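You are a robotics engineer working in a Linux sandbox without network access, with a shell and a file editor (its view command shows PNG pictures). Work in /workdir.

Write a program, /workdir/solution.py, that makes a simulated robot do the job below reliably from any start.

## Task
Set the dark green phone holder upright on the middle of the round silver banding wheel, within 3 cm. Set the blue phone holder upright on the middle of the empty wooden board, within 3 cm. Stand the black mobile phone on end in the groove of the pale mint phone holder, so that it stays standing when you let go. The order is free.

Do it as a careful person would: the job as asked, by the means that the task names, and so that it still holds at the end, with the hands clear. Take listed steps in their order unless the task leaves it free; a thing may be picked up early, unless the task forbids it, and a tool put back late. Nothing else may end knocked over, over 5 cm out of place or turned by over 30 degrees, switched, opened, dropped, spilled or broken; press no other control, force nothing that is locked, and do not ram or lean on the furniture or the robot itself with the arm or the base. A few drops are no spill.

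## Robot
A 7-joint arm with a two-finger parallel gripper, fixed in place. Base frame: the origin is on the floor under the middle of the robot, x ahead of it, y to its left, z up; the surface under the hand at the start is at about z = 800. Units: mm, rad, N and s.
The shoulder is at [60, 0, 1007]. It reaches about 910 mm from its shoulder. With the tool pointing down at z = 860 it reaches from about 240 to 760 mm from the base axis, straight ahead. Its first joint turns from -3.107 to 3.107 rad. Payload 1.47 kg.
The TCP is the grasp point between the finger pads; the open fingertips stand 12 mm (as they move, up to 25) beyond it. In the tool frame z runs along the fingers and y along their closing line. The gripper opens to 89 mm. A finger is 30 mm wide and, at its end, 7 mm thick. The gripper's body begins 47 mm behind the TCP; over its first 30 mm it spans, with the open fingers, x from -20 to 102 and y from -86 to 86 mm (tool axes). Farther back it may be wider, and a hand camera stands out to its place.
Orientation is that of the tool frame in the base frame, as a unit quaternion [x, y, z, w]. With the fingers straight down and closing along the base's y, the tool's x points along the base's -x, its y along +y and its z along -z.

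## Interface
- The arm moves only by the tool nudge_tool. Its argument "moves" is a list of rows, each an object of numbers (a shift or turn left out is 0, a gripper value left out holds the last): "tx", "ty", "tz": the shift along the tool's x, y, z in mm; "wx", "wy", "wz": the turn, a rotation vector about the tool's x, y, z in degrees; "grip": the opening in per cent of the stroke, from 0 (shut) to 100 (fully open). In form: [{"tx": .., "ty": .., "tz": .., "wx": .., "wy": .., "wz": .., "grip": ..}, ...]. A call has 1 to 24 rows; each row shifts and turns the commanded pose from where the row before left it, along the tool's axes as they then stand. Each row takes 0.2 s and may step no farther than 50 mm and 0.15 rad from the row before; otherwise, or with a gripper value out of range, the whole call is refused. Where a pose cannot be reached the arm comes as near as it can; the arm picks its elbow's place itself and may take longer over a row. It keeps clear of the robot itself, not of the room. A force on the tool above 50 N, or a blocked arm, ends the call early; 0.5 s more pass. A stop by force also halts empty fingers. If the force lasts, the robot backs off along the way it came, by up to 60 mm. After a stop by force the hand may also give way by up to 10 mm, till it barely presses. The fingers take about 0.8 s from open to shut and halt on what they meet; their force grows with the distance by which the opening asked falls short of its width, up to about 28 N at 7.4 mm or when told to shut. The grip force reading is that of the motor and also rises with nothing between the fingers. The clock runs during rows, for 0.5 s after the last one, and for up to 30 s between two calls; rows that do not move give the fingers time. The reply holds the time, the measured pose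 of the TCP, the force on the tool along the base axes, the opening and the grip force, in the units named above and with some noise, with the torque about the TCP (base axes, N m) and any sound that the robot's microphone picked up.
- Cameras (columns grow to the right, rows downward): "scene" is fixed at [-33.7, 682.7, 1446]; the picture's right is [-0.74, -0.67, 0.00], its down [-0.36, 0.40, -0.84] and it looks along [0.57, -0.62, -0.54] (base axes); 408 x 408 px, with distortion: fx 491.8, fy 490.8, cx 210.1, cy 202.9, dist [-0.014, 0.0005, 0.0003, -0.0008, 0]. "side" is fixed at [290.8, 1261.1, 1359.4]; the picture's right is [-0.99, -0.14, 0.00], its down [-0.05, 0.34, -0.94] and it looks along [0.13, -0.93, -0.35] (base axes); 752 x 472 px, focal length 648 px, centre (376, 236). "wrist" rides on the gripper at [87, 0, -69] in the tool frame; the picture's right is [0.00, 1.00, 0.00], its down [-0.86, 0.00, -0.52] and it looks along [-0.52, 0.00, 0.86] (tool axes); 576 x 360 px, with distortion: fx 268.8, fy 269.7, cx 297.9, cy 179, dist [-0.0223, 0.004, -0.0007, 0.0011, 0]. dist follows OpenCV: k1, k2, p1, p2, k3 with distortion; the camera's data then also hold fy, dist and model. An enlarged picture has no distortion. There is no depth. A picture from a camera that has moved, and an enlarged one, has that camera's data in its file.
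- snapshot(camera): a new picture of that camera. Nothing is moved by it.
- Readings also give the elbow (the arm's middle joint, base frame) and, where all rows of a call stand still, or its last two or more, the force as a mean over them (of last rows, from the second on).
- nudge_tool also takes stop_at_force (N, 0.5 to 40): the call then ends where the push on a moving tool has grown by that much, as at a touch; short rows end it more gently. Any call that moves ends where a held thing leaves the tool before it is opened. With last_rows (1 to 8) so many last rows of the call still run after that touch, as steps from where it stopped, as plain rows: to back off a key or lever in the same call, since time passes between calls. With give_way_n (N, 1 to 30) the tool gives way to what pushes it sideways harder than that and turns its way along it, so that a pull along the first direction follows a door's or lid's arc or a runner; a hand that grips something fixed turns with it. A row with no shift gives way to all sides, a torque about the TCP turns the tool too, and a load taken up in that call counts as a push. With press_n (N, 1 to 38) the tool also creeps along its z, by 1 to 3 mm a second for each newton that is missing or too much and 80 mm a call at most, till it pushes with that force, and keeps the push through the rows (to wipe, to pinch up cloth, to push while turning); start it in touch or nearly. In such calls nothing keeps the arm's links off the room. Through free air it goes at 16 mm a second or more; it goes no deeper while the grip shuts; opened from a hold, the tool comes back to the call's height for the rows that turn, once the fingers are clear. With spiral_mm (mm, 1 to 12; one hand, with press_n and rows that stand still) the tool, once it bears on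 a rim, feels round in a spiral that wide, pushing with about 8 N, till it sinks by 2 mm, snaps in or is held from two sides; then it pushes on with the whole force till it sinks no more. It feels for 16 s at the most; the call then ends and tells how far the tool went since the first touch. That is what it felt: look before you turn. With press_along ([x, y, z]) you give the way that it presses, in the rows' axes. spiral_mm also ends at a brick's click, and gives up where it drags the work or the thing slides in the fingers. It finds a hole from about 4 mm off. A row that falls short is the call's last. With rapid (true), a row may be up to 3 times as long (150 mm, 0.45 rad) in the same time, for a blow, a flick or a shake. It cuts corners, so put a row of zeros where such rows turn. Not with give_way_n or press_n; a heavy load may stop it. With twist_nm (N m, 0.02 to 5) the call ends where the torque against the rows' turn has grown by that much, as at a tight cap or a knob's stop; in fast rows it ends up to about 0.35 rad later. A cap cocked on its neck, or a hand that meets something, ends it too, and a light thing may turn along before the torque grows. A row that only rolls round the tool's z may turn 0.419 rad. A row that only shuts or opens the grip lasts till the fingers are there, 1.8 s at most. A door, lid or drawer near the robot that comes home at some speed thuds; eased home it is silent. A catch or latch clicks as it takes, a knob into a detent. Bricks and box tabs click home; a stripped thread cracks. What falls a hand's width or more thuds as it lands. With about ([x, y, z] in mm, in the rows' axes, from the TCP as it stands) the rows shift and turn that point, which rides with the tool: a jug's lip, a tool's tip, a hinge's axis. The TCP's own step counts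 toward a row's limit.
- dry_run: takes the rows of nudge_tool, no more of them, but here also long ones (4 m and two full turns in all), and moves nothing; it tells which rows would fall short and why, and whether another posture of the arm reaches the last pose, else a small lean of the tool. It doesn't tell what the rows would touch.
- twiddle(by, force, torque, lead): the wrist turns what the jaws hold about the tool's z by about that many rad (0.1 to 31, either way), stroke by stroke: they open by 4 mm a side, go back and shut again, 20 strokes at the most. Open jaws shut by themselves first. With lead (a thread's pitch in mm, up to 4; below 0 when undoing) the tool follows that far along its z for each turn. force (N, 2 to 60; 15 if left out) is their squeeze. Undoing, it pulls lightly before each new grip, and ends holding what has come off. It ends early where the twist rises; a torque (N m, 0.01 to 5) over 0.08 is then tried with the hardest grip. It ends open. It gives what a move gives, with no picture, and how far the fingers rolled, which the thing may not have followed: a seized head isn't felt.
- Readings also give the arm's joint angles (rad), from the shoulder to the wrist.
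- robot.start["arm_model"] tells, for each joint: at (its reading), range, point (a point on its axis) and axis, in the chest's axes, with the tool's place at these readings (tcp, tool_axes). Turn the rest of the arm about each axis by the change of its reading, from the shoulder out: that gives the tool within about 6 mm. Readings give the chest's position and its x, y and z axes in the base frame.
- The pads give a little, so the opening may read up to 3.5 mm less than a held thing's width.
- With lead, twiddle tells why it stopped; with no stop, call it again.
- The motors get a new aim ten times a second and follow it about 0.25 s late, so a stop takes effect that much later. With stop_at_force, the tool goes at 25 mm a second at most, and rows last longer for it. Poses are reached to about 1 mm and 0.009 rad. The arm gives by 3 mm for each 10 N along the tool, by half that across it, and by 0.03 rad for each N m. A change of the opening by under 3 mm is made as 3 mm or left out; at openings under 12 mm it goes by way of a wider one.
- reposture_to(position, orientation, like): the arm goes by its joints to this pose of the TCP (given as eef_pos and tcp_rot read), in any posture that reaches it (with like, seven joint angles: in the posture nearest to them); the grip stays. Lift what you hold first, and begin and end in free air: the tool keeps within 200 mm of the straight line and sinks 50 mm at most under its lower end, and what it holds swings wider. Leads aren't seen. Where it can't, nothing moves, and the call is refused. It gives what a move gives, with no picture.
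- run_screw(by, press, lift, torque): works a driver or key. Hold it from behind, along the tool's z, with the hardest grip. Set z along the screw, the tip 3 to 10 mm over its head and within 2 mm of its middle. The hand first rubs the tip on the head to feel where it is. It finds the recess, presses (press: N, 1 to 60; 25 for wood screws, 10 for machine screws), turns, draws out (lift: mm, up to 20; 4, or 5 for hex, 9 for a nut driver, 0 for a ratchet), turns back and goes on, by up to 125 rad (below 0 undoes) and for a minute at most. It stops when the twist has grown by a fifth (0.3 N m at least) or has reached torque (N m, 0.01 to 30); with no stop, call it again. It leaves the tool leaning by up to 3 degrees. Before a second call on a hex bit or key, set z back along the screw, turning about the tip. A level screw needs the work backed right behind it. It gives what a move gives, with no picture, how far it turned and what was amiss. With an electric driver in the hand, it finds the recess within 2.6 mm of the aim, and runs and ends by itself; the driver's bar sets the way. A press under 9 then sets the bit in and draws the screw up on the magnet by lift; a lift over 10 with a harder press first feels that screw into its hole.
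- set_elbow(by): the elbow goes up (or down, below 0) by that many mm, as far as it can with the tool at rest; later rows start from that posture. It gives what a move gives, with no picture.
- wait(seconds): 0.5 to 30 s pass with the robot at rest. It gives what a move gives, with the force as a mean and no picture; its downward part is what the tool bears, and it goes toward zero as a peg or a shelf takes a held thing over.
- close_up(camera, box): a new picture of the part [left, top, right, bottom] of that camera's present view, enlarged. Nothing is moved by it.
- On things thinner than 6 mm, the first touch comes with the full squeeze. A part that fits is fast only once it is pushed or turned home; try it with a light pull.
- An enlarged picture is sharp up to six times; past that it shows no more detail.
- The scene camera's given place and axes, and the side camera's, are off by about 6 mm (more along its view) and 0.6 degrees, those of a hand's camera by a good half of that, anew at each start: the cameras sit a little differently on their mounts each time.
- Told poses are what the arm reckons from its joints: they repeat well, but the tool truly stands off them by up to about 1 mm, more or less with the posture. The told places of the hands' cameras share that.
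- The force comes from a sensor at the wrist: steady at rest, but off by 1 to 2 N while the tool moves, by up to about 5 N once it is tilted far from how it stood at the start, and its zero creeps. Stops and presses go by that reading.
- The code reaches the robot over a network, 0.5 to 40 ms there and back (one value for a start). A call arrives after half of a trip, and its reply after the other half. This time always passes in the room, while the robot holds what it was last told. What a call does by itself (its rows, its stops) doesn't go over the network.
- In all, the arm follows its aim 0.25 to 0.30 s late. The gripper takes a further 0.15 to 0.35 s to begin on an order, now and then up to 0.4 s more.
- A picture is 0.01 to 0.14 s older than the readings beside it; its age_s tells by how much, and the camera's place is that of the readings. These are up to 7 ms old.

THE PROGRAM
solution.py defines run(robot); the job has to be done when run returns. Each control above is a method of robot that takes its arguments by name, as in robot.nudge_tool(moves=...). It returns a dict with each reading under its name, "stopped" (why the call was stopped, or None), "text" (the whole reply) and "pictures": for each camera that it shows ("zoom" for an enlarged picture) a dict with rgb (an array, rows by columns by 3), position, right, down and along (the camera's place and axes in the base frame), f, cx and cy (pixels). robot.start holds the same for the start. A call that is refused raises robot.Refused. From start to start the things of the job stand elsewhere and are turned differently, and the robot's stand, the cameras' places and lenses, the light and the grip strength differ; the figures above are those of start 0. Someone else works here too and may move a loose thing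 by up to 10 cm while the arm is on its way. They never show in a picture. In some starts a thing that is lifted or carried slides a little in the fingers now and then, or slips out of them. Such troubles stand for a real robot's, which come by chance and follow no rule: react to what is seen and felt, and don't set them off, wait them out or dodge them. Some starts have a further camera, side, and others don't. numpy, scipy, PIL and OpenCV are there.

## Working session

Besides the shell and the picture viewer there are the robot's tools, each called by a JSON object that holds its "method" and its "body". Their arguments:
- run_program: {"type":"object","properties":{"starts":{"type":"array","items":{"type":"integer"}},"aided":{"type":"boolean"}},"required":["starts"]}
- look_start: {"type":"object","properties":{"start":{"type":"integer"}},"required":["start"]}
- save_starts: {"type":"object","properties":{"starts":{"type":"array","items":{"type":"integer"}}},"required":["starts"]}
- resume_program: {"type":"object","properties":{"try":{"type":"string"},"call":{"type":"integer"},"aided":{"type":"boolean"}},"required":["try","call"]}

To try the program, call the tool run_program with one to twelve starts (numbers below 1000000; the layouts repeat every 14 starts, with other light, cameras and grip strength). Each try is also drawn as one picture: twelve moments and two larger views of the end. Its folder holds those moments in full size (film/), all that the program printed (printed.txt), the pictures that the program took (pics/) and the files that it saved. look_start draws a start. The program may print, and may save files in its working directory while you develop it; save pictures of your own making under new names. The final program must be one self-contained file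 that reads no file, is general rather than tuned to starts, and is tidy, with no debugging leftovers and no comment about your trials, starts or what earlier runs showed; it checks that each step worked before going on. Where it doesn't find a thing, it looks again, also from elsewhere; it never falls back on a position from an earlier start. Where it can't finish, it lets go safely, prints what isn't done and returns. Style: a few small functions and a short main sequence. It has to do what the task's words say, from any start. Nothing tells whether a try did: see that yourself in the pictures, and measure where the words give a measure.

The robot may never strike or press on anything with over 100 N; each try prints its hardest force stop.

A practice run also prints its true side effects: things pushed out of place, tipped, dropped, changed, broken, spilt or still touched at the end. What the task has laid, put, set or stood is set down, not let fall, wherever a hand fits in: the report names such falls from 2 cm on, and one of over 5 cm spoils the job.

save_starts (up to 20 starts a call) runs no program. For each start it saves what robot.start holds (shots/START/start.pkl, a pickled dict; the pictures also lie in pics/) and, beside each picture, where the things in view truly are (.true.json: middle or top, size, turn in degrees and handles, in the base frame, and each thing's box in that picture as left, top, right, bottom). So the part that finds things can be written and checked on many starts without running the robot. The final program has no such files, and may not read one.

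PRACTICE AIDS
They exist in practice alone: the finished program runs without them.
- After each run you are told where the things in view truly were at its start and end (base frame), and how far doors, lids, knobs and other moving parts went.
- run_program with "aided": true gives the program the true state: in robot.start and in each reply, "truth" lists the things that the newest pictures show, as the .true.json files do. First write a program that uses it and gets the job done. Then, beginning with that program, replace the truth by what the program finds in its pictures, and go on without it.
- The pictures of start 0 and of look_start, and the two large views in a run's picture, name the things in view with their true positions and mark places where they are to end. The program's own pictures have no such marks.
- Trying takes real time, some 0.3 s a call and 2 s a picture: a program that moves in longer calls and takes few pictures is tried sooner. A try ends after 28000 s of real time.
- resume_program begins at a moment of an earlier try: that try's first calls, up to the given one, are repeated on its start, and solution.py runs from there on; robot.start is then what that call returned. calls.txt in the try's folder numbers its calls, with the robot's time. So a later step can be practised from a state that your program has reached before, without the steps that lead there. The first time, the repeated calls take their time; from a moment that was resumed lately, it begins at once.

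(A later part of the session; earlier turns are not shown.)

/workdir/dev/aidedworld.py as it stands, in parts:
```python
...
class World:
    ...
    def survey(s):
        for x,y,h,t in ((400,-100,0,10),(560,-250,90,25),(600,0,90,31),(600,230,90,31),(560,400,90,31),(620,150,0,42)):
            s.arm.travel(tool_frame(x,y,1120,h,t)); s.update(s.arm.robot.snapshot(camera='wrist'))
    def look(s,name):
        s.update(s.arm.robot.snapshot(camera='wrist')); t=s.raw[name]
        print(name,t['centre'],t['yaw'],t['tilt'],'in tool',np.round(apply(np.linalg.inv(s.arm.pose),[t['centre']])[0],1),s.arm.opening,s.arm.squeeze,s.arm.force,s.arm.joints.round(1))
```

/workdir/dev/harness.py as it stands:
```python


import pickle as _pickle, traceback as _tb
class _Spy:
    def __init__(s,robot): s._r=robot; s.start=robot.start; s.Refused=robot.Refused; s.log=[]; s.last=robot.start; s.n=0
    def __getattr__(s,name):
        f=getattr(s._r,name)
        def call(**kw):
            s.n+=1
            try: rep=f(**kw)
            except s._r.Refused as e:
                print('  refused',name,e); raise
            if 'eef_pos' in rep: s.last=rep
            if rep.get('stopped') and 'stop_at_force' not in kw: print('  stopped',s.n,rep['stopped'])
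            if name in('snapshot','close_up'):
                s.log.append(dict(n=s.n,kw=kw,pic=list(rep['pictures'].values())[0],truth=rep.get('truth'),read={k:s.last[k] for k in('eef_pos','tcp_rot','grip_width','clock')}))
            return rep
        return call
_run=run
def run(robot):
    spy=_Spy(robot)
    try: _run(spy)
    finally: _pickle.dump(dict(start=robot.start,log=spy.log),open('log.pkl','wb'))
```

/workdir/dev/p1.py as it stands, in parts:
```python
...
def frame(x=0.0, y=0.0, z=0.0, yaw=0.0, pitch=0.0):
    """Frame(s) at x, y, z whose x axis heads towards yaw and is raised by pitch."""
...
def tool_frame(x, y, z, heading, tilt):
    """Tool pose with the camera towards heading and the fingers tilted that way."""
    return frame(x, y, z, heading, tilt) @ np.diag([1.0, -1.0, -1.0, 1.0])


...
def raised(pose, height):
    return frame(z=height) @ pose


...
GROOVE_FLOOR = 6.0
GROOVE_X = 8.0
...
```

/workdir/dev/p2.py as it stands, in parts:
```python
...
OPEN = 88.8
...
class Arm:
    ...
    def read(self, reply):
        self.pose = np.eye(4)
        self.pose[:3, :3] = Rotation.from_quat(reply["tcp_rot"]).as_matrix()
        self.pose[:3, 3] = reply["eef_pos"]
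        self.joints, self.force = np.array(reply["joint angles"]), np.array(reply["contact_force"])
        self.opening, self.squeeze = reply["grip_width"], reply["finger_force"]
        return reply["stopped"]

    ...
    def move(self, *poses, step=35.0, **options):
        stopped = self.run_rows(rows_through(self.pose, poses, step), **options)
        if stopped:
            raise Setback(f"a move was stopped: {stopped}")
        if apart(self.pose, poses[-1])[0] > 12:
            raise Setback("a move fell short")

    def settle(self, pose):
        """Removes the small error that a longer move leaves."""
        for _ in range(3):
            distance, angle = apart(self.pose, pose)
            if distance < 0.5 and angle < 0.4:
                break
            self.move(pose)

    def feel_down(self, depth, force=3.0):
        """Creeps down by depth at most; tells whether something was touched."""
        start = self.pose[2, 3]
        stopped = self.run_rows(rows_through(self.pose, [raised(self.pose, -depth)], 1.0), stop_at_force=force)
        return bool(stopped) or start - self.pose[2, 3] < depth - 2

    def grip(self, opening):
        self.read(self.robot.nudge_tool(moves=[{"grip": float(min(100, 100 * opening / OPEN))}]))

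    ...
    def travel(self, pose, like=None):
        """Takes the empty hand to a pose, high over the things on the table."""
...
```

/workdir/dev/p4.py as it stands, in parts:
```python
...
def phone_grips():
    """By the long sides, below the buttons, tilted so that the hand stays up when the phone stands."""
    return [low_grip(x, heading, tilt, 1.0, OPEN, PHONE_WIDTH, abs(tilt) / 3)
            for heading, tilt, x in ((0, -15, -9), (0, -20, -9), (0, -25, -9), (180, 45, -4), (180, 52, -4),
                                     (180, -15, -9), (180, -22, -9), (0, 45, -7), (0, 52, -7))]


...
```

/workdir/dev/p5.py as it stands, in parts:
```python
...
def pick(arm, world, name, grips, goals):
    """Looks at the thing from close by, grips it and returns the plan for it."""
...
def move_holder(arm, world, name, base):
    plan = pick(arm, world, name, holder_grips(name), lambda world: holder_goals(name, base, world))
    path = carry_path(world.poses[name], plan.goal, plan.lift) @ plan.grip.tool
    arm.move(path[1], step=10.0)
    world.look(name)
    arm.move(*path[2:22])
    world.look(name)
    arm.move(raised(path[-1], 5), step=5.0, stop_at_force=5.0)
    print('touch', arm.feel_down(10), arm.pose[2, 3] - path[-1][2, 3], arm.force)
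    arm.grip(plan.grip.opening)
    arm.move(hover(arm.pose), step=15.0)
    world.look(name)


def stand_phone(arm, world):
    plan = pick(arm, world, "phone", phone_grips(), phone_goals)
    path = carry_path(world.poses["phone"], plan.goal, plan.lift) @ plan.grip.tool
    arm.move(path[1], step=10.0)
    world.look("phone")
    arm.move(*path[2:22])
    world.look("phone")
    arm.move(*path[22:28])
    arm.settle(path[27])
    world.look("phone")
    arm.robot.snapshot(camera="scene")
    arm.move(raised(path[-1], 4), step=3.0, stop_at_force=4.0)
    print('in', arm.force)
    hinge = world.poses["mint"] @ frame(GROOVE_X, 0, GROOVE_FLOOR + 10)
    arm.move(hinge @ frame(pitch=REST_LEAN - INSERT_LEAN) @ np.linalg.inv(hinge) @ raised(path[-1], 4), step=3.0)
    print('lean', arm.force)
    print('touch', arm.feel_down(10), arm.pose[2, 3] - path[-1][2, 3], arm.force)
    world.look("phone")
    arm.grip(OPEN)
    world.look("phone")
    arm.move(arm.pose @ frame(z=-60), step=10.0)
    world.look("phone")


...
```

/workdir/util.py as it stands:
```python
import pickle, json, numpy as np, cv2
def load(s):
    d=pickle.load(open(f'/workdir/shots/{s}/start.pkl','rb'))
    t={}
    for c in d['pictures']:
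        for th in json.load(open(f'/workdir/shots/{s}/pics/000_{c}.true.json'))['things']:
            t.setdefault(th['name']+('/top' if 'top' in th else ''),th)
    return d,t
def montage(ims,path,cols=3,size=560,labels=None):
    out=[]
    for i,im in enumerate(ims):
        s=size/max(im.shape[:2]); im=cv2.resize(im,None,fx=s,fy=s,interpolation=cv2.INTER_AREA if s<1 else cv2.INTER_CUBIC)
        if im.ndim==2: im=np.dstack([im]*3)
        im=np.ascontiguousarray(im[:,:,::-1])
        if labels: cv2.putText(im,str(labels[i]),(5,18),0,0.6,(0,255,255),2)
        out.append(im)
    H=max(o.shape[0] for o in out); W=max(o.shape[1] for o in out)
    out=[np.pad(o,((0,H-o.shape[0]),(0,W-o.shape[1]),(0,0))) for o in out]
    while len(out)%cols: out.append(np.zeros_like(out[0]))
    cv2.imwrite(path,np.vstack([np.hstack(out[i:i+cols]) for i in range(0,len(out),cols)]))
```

{"method": "run_program", "body": {"starts": [0], "aided": true}}

```text
start 0: the program ran to its end; ended at 125 s after 101 calls; force stops 0; side effects: none; picture: runs/004_start0/film.png
truly, at the start (base frame, mm): dark green phone holder middle [589.0, 169.0, 817.0], turned -41.0 degrees; banding wheel top top [640.0, -170.0, 860.0], turned -90.0 degrees; blue phone holder middle [715.0, 147.0, 818.0], turned 52.0 degrees; ware board top [344.0, 82.0, 812.0], turned 90.0 degrees; mobile phone middle [556.0, 351.0, 805.0], turned -8.0 degrees; mint phone holder groove top [430.0, 350.0, 806.0], turned -90.0 degrees; banding wheel middle [640.0, -170.0, 854.0], turned to 0.0 degrees (shut 0.0, open 360.0); bisque phone holder middle [500.0, -349.0, 818.0], turned -10.0 degrees; ware board middle [344.0, 82.0, 806.0], turned 90.0 degrees; banding wheel base middle [640.0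, -170.0, 820.0], turned -90.0 degrees; needle tool middle [561.0, 21.0, 805.0], turned -138.0 degrees; damp clay phone holder middle [639.0, -351.0, 819.0], turned 10.0 degrees
truly, at the end (base frame, mm): dark green phone holder middle [642.0, -169.0, 877.0], turned -40.0 degrees; banding wheel top top [640.0, -170.0, 860.0], turned -90.0 degrees; blue phone holder middle [344.0, 82.0, 830.0], turned 143.0 degrees; ware board top [344.0, 82.0, 812.0], turned 90.0 degrees; mobile phone middle [429.0, 377.0, 878.0], turned 0.0 degrees; mint phone holder groove top [430.0, 350.0, 806.0], turned -90.0 degrees; phone side button middle [468.0, 385.0, 898.0], slid to -0.0 (shut 0.0, open 1.0); volume down button middle [391.0, 386.0, 900.0], slid to -0.0 (shut 0.0, open 1.0); volume up button middle [391.0, 393.0, 915.0], slid to -0.0 (shut 0.0, open 1.0); mint phone holder middle [430.0, 358.0, 820.0], turned -90.0 degrees; ware board middle [344.0, 82.0, 806.0], turned 90.0 degrees; needle tool middle [561.0, 21.0, 805.0], turned -138.0 degrees; lime green phone holder middle [775.0, 325.0, 820.0], turned -171.0 degrees; clay slab middle [520.0, 680.0, 815.0]; slab board middle [565.0, 680.0, 806.0], turned -90.0 degrees; slab guide stick middle [630.0, 672.0, 815.0], turned -90.0 degrees
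truly, parts that move: banding wheel turns from 0 (shut) to 360 (open) degrees: 0 at the start, -0.4 to 0 on the way, -0.4 at the end; kiln door latch turns from 0 (shut) to 90 (open) degrees: -0 at the start, -0 to -0 on the way, -0 at the end; phone side button slides from 0 (shut) to 1 (open) mm: -0 at the start, -0 to -0 on the way, -0 at the end; volume down button slides from 0 (shut) to 1 (open) mm: -0 at the start, -0 to -0 on the way, -0 at the end; volume up button slides from 0 (shut) to 1 (open) mm: -0 at the start, -0 to -0 on the way, -0 at the end
green [589.0, 169.0, 817.0] -41.0 0 in tool [14.8 -0.6 94.6] 88.8 0.0 [0.  0.2 0.1] [ 0.4  0.3 -0.   1.8  0.   1.   1. ]
green [590.0, 170.0, 877.0] -40.0 0 in tool [15.4 -1.2  5. ] 73.2 27.9 [-0.2  0.1 -1.3] [ 0.4  0.3 -0.   1.8  0.   0.9  1. ]
green [640.0, -168.0, 904.0] -40.0 1 in tool [15.6 -1.5  4.2] 73.2 28.3 [-0.4  0.6 -1.5] [-0.1  0.5 -0.2  1.6  0.1  1.1  0.4]
touch True 0.12647795254179073 [0.1 0.2 0.2]
  moved green [589. 169. 800.] [642.0, -169.0, 877.0] -40.0
green [642.0, -169.0, 877.0] -40.0 0 in tool [20.8 -4.8 94.9] 88.8 0.0 [ 0.   0.2 -0.3] [-0.1  0.4 -0.2  1.5  0.1  1.2  0.4]
blue [715.0, 147.0, 818.0] 52.0 0 in tool [ 8.3 14.  99.7] 88.8 0.2 [0.1 0.2 0. ] [ 0.   0.5  0.2  1.5  0.1  0.9 -0.8]
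blue [714.0, 147.0, 846.0] 52.0 0 in tool [10.  -0.4  8.3] 74.0 28.1 [-0.1  0.2 -1.5] [ 0.   0.7  0.2  1.5  0.1  0.8 -0.8]
blue [342.0, 84.0, 852.0] 143.0 7 in tool [11.6 -0.  14.4] 74.0 27.5 [ 0.3  0.1 -1.3] [-0.2 -0.3  0.3  2.6  0.3  1.  -2.5]
SETBACK a move was stopped: stopped in row 5: the force on the tool changed by as much as was asked; the commanded pose now lies on the row's line, as far along as the tool got
phone [556.0, 351.0, 805.0] -8.0 0 in tool [  1.5 342.7  41. ] 74.0 27.6 [ 0.2 -0.2 -0.4] [-0.2 -0.3  0.3  2.7  0.3  0.9 -2.5]
  moved blue [715. 147. 800.] [344.0, 82.0, 830.0] 143.0
phone [556.0, 351.0, 805.0] -8.0 0 in tool [ 38.9   4.5 100.1] 88.8 0.1 [-0.1  0.3  0.1] [ 0.7  0.7  0.   1.3 -0.2  1.4 -0.7]
phone [555.0, 350.0, 865.0] -8.0 0 in tool [ 9.9 -0.8 13.5] 77.2 27.2 [ 0.   0.5 -2.6] [ 0.7  0.7  0.   1.3 -0.2  1.4 -0.7]
phone [430.0, 427.0, 867.0] 0.0 0 in tool [10.5 -0.1 13.5] 77.2 27.9 [-0.1  0.  -2.4] [ 0.9  0.6  0.1  1.5 -0.2  1.3 -0.6]
phone [429.0, 356.0, 942.0] 0.0 86 in tool [10.6 -0.8 13.7] 77.2 27.3 [-0.3 -0.3 -0.9] [ 0.3  0.1  0.1  2.4  1.7  1.1 -2.4]
in [-0.3 -0.3 -0.8]
lean [0.7 0.2 2.8]
touch True 5.70188068065886 [0.1 0.1 2.7]
phone [429.0, 366.0, 882.0] 0.0 77 in tool [ 7.3 -0.4 15.1] 76.8 27.5 [0.1 0.1 2.7] [ 0.3  0.2  0.1  2.4  1.6  0.9 -2.4]
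  moved phone [556. 351. 800.] [429.0, 377.0, 878.0] 0.0
phone [429.0, 377.0, 878.0] 0.0 66 in tool [ 9.  -0.3 26.7] 88.5 0.0 [-0.3 -0.2  0.9] [ 0.3  0.2  0.1  2.4  1.6  0.9 -2.4]
phone [429.0, 377.0, 878.0] 0.0 66 in tool [ 9.4 -0.1 87.4] 88.5 0.1 [-0.3  0.   0.8] [ 0.3  0.   0.1  2.4  1.5  1.  -2.4]
```

View /workdir/runs/004_start0/film.png

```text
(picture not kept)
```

```bash
cd /workdir; python3 -c "
from util import *
L=pickle.load(open('runs/004_start0/log.pkl','rb'))['log']
montage([l['pic']['rgb'] for l in L],'pics/m.png',5,390,[l['n'] for l in L])
"; sed -n 50,62p runs/004_start0/calls.txt | cut -c1-200
```

```text
50 63.0 s snapshot
51 67.5 s nudge_tool
52 67.5 s snapshot
53 69.3 s nudge_tool
54 69.3 s snapshot
55 70.6 s nudge_tool
56 72.2 s nudge_tool
57 75.3 s reposture_to
58 76.1 s nudge_tool
59 76.1 s snapshot
60 78.8 s reposture_to
61 79.5 s nudge_tool
62 79.5 s snapshot
```

View /workdir/pics/m.png

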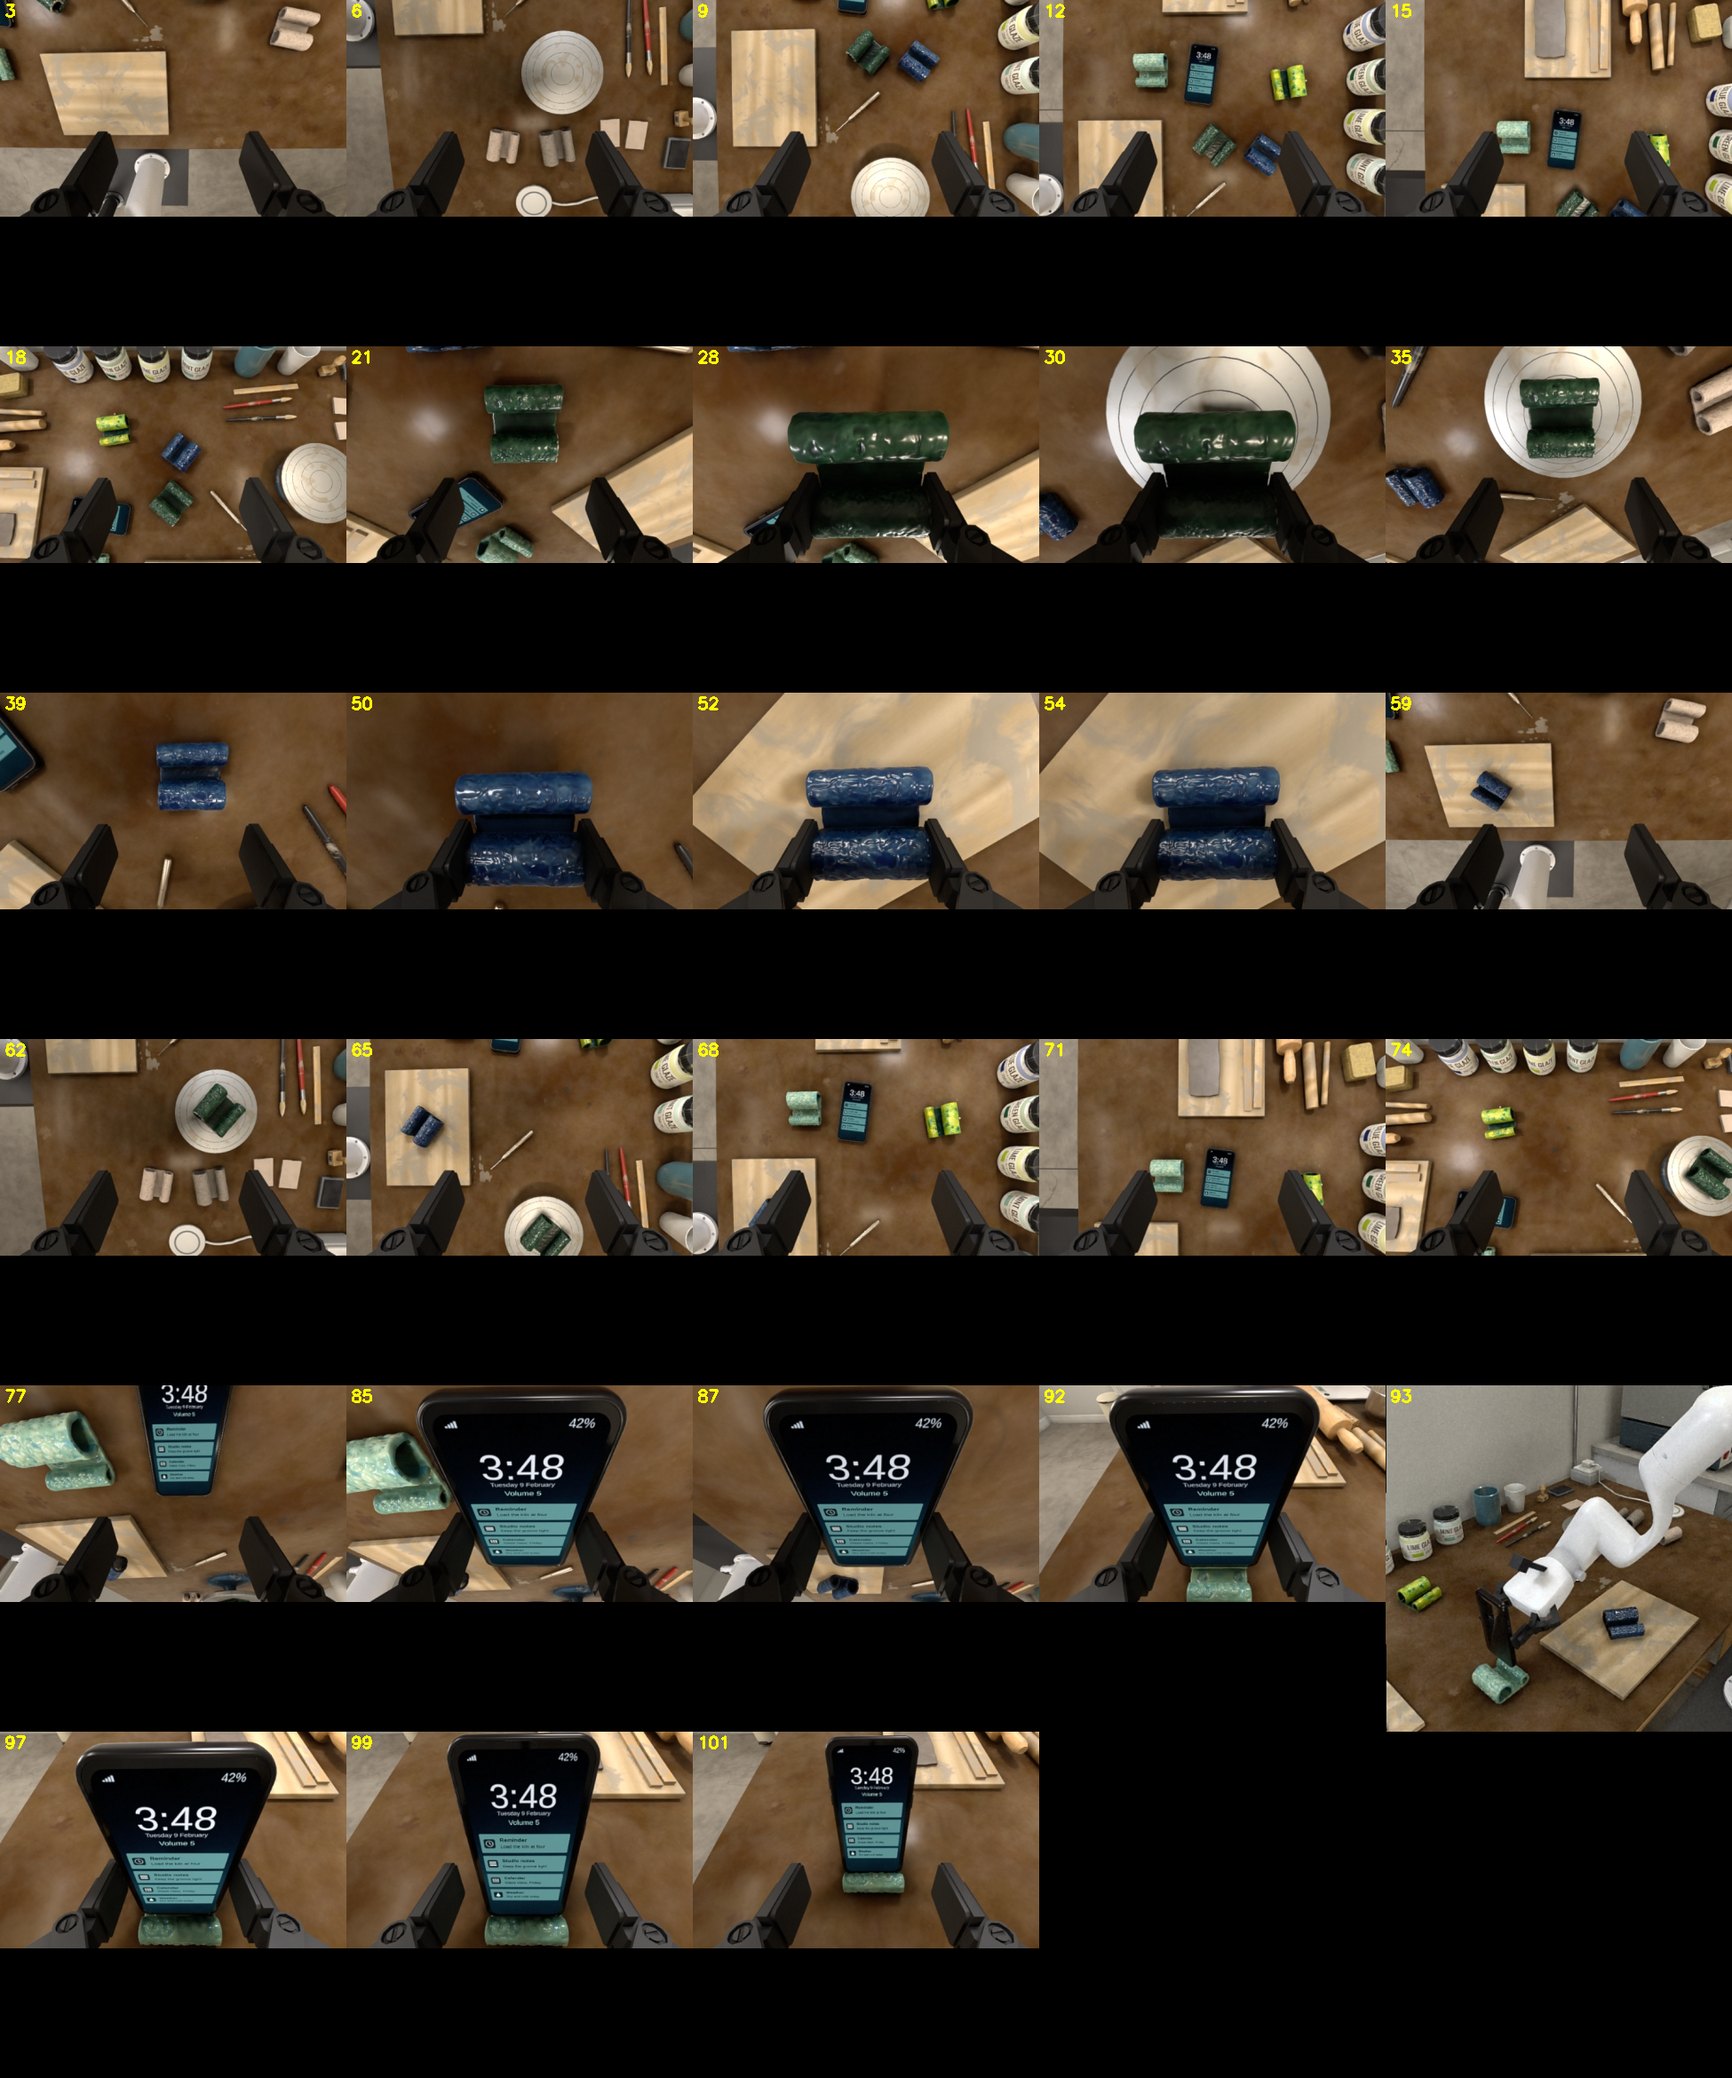

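```bash
cd /workdir; python3 - <<'E'
s=open('dev/harness.py').read()
s=s.replace("s.log=[];","s.log=[]; s.calls=[];").replace("            if name in('snapshot'","            s.calls.append(dict(n=s.n,name=name,kw=kw,rep={k:v for k,v in rep.items() if k!='pictures'}))\n            if name in('snapshot'").replace("log=spy.log)","log=spy.log,calls=spy.calls)")
open('dev/harness.py','w').write(s)
s=open('dev/aidedworld.py').read()
s=s[:s.index("        print(name,t['centre']")]
s=s.replace("s.arm.travel(tool_frame(x,y,1120,h,t)); s.update","s.arm.travel(tool_frame(x,y,1120,h,t)); s.update")
open('dev/aidedworld.py','w').write(s)
s=open('dev/p5.py').read()
s=s.replace('''    arm.move(raised(path[-1], 5), step=5.0, stop_at_force=5.0)
    print('touch', arm.feel_down(10), arm.pose[2, 3] - path[-1][2, 3], arm.force)''','''    arm.move(raised(path[-1], 14), step=5.0, stop_at_force=5.0)
    print('touch', arm.feel_down(20), round(arm.pose[2, 3] - path[-1][2, 3],1))''')
s=s.replace('''    plan = pick(arm, world, "phone"''','''    x, y = world.poses["mint"][:2, 3]
    arm.travel(tool_frame(x, y - 39, 935, 90, 31)); world.look("mint")
    plan = pick(arm, world, "phone"''')
old=s[s.index('    arm.robot.snapshot(camera="scene")'):s.index('    world.look("phone")\n    arm.grip(OPEN)')]
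s=s.replace(old,'''    arm.move(raised(path[-1], 14), step=3.0, stop_at_force=4.0)
    print('touch', arm.feel_down(20), round(arm.pose[2, 3] - path[-1][2, 3],1))
    arm.move(raised(arm.pose, 2))
    hinge = world.poses["mint"] @ frame(GROOVE_X, 0, GROOVE_FLOOR + 10)
    arm.move(*(hinge @ frame(pitch=np.linspace(0, 16, 9)[1:]) @ np.linalg.inv(hinge) @ arm.pose), step=3.0)
    print('lean', arm.force)
    z = arm.pose[2, 3]
    if arm.force[2] < 0: print('touch', arm.feel_down(6), round(arm.pose[2, 3] - z,1), arm.force)
''')
s=s[:s.index('        try:')]+'''        for _ in range(3):
            try:
                step(arm, world, *args)
                break
            except Setback as setback:
                print("SETBACK", setback)
                world.look("phone")
                arm.grip(OPEN)
                world.survey()
    world.survey()
'''
open('dev/p5.py','w').write(s)
s=open('dev/p4.py').read()
s=s.replace("(0, -15, -9), (0, -20, -9), (0, -25, -9)","(0, -15, -16), (0, -20, -16), (0, -25, -16)")
open('dev/p4.py','w').write(s)
E
cat dev/p1.py dev/p2.py dev/aidedworld.py dev/p4.py dev/p5.py dev/harness.py > solution.py
```

```text
(no output)
```

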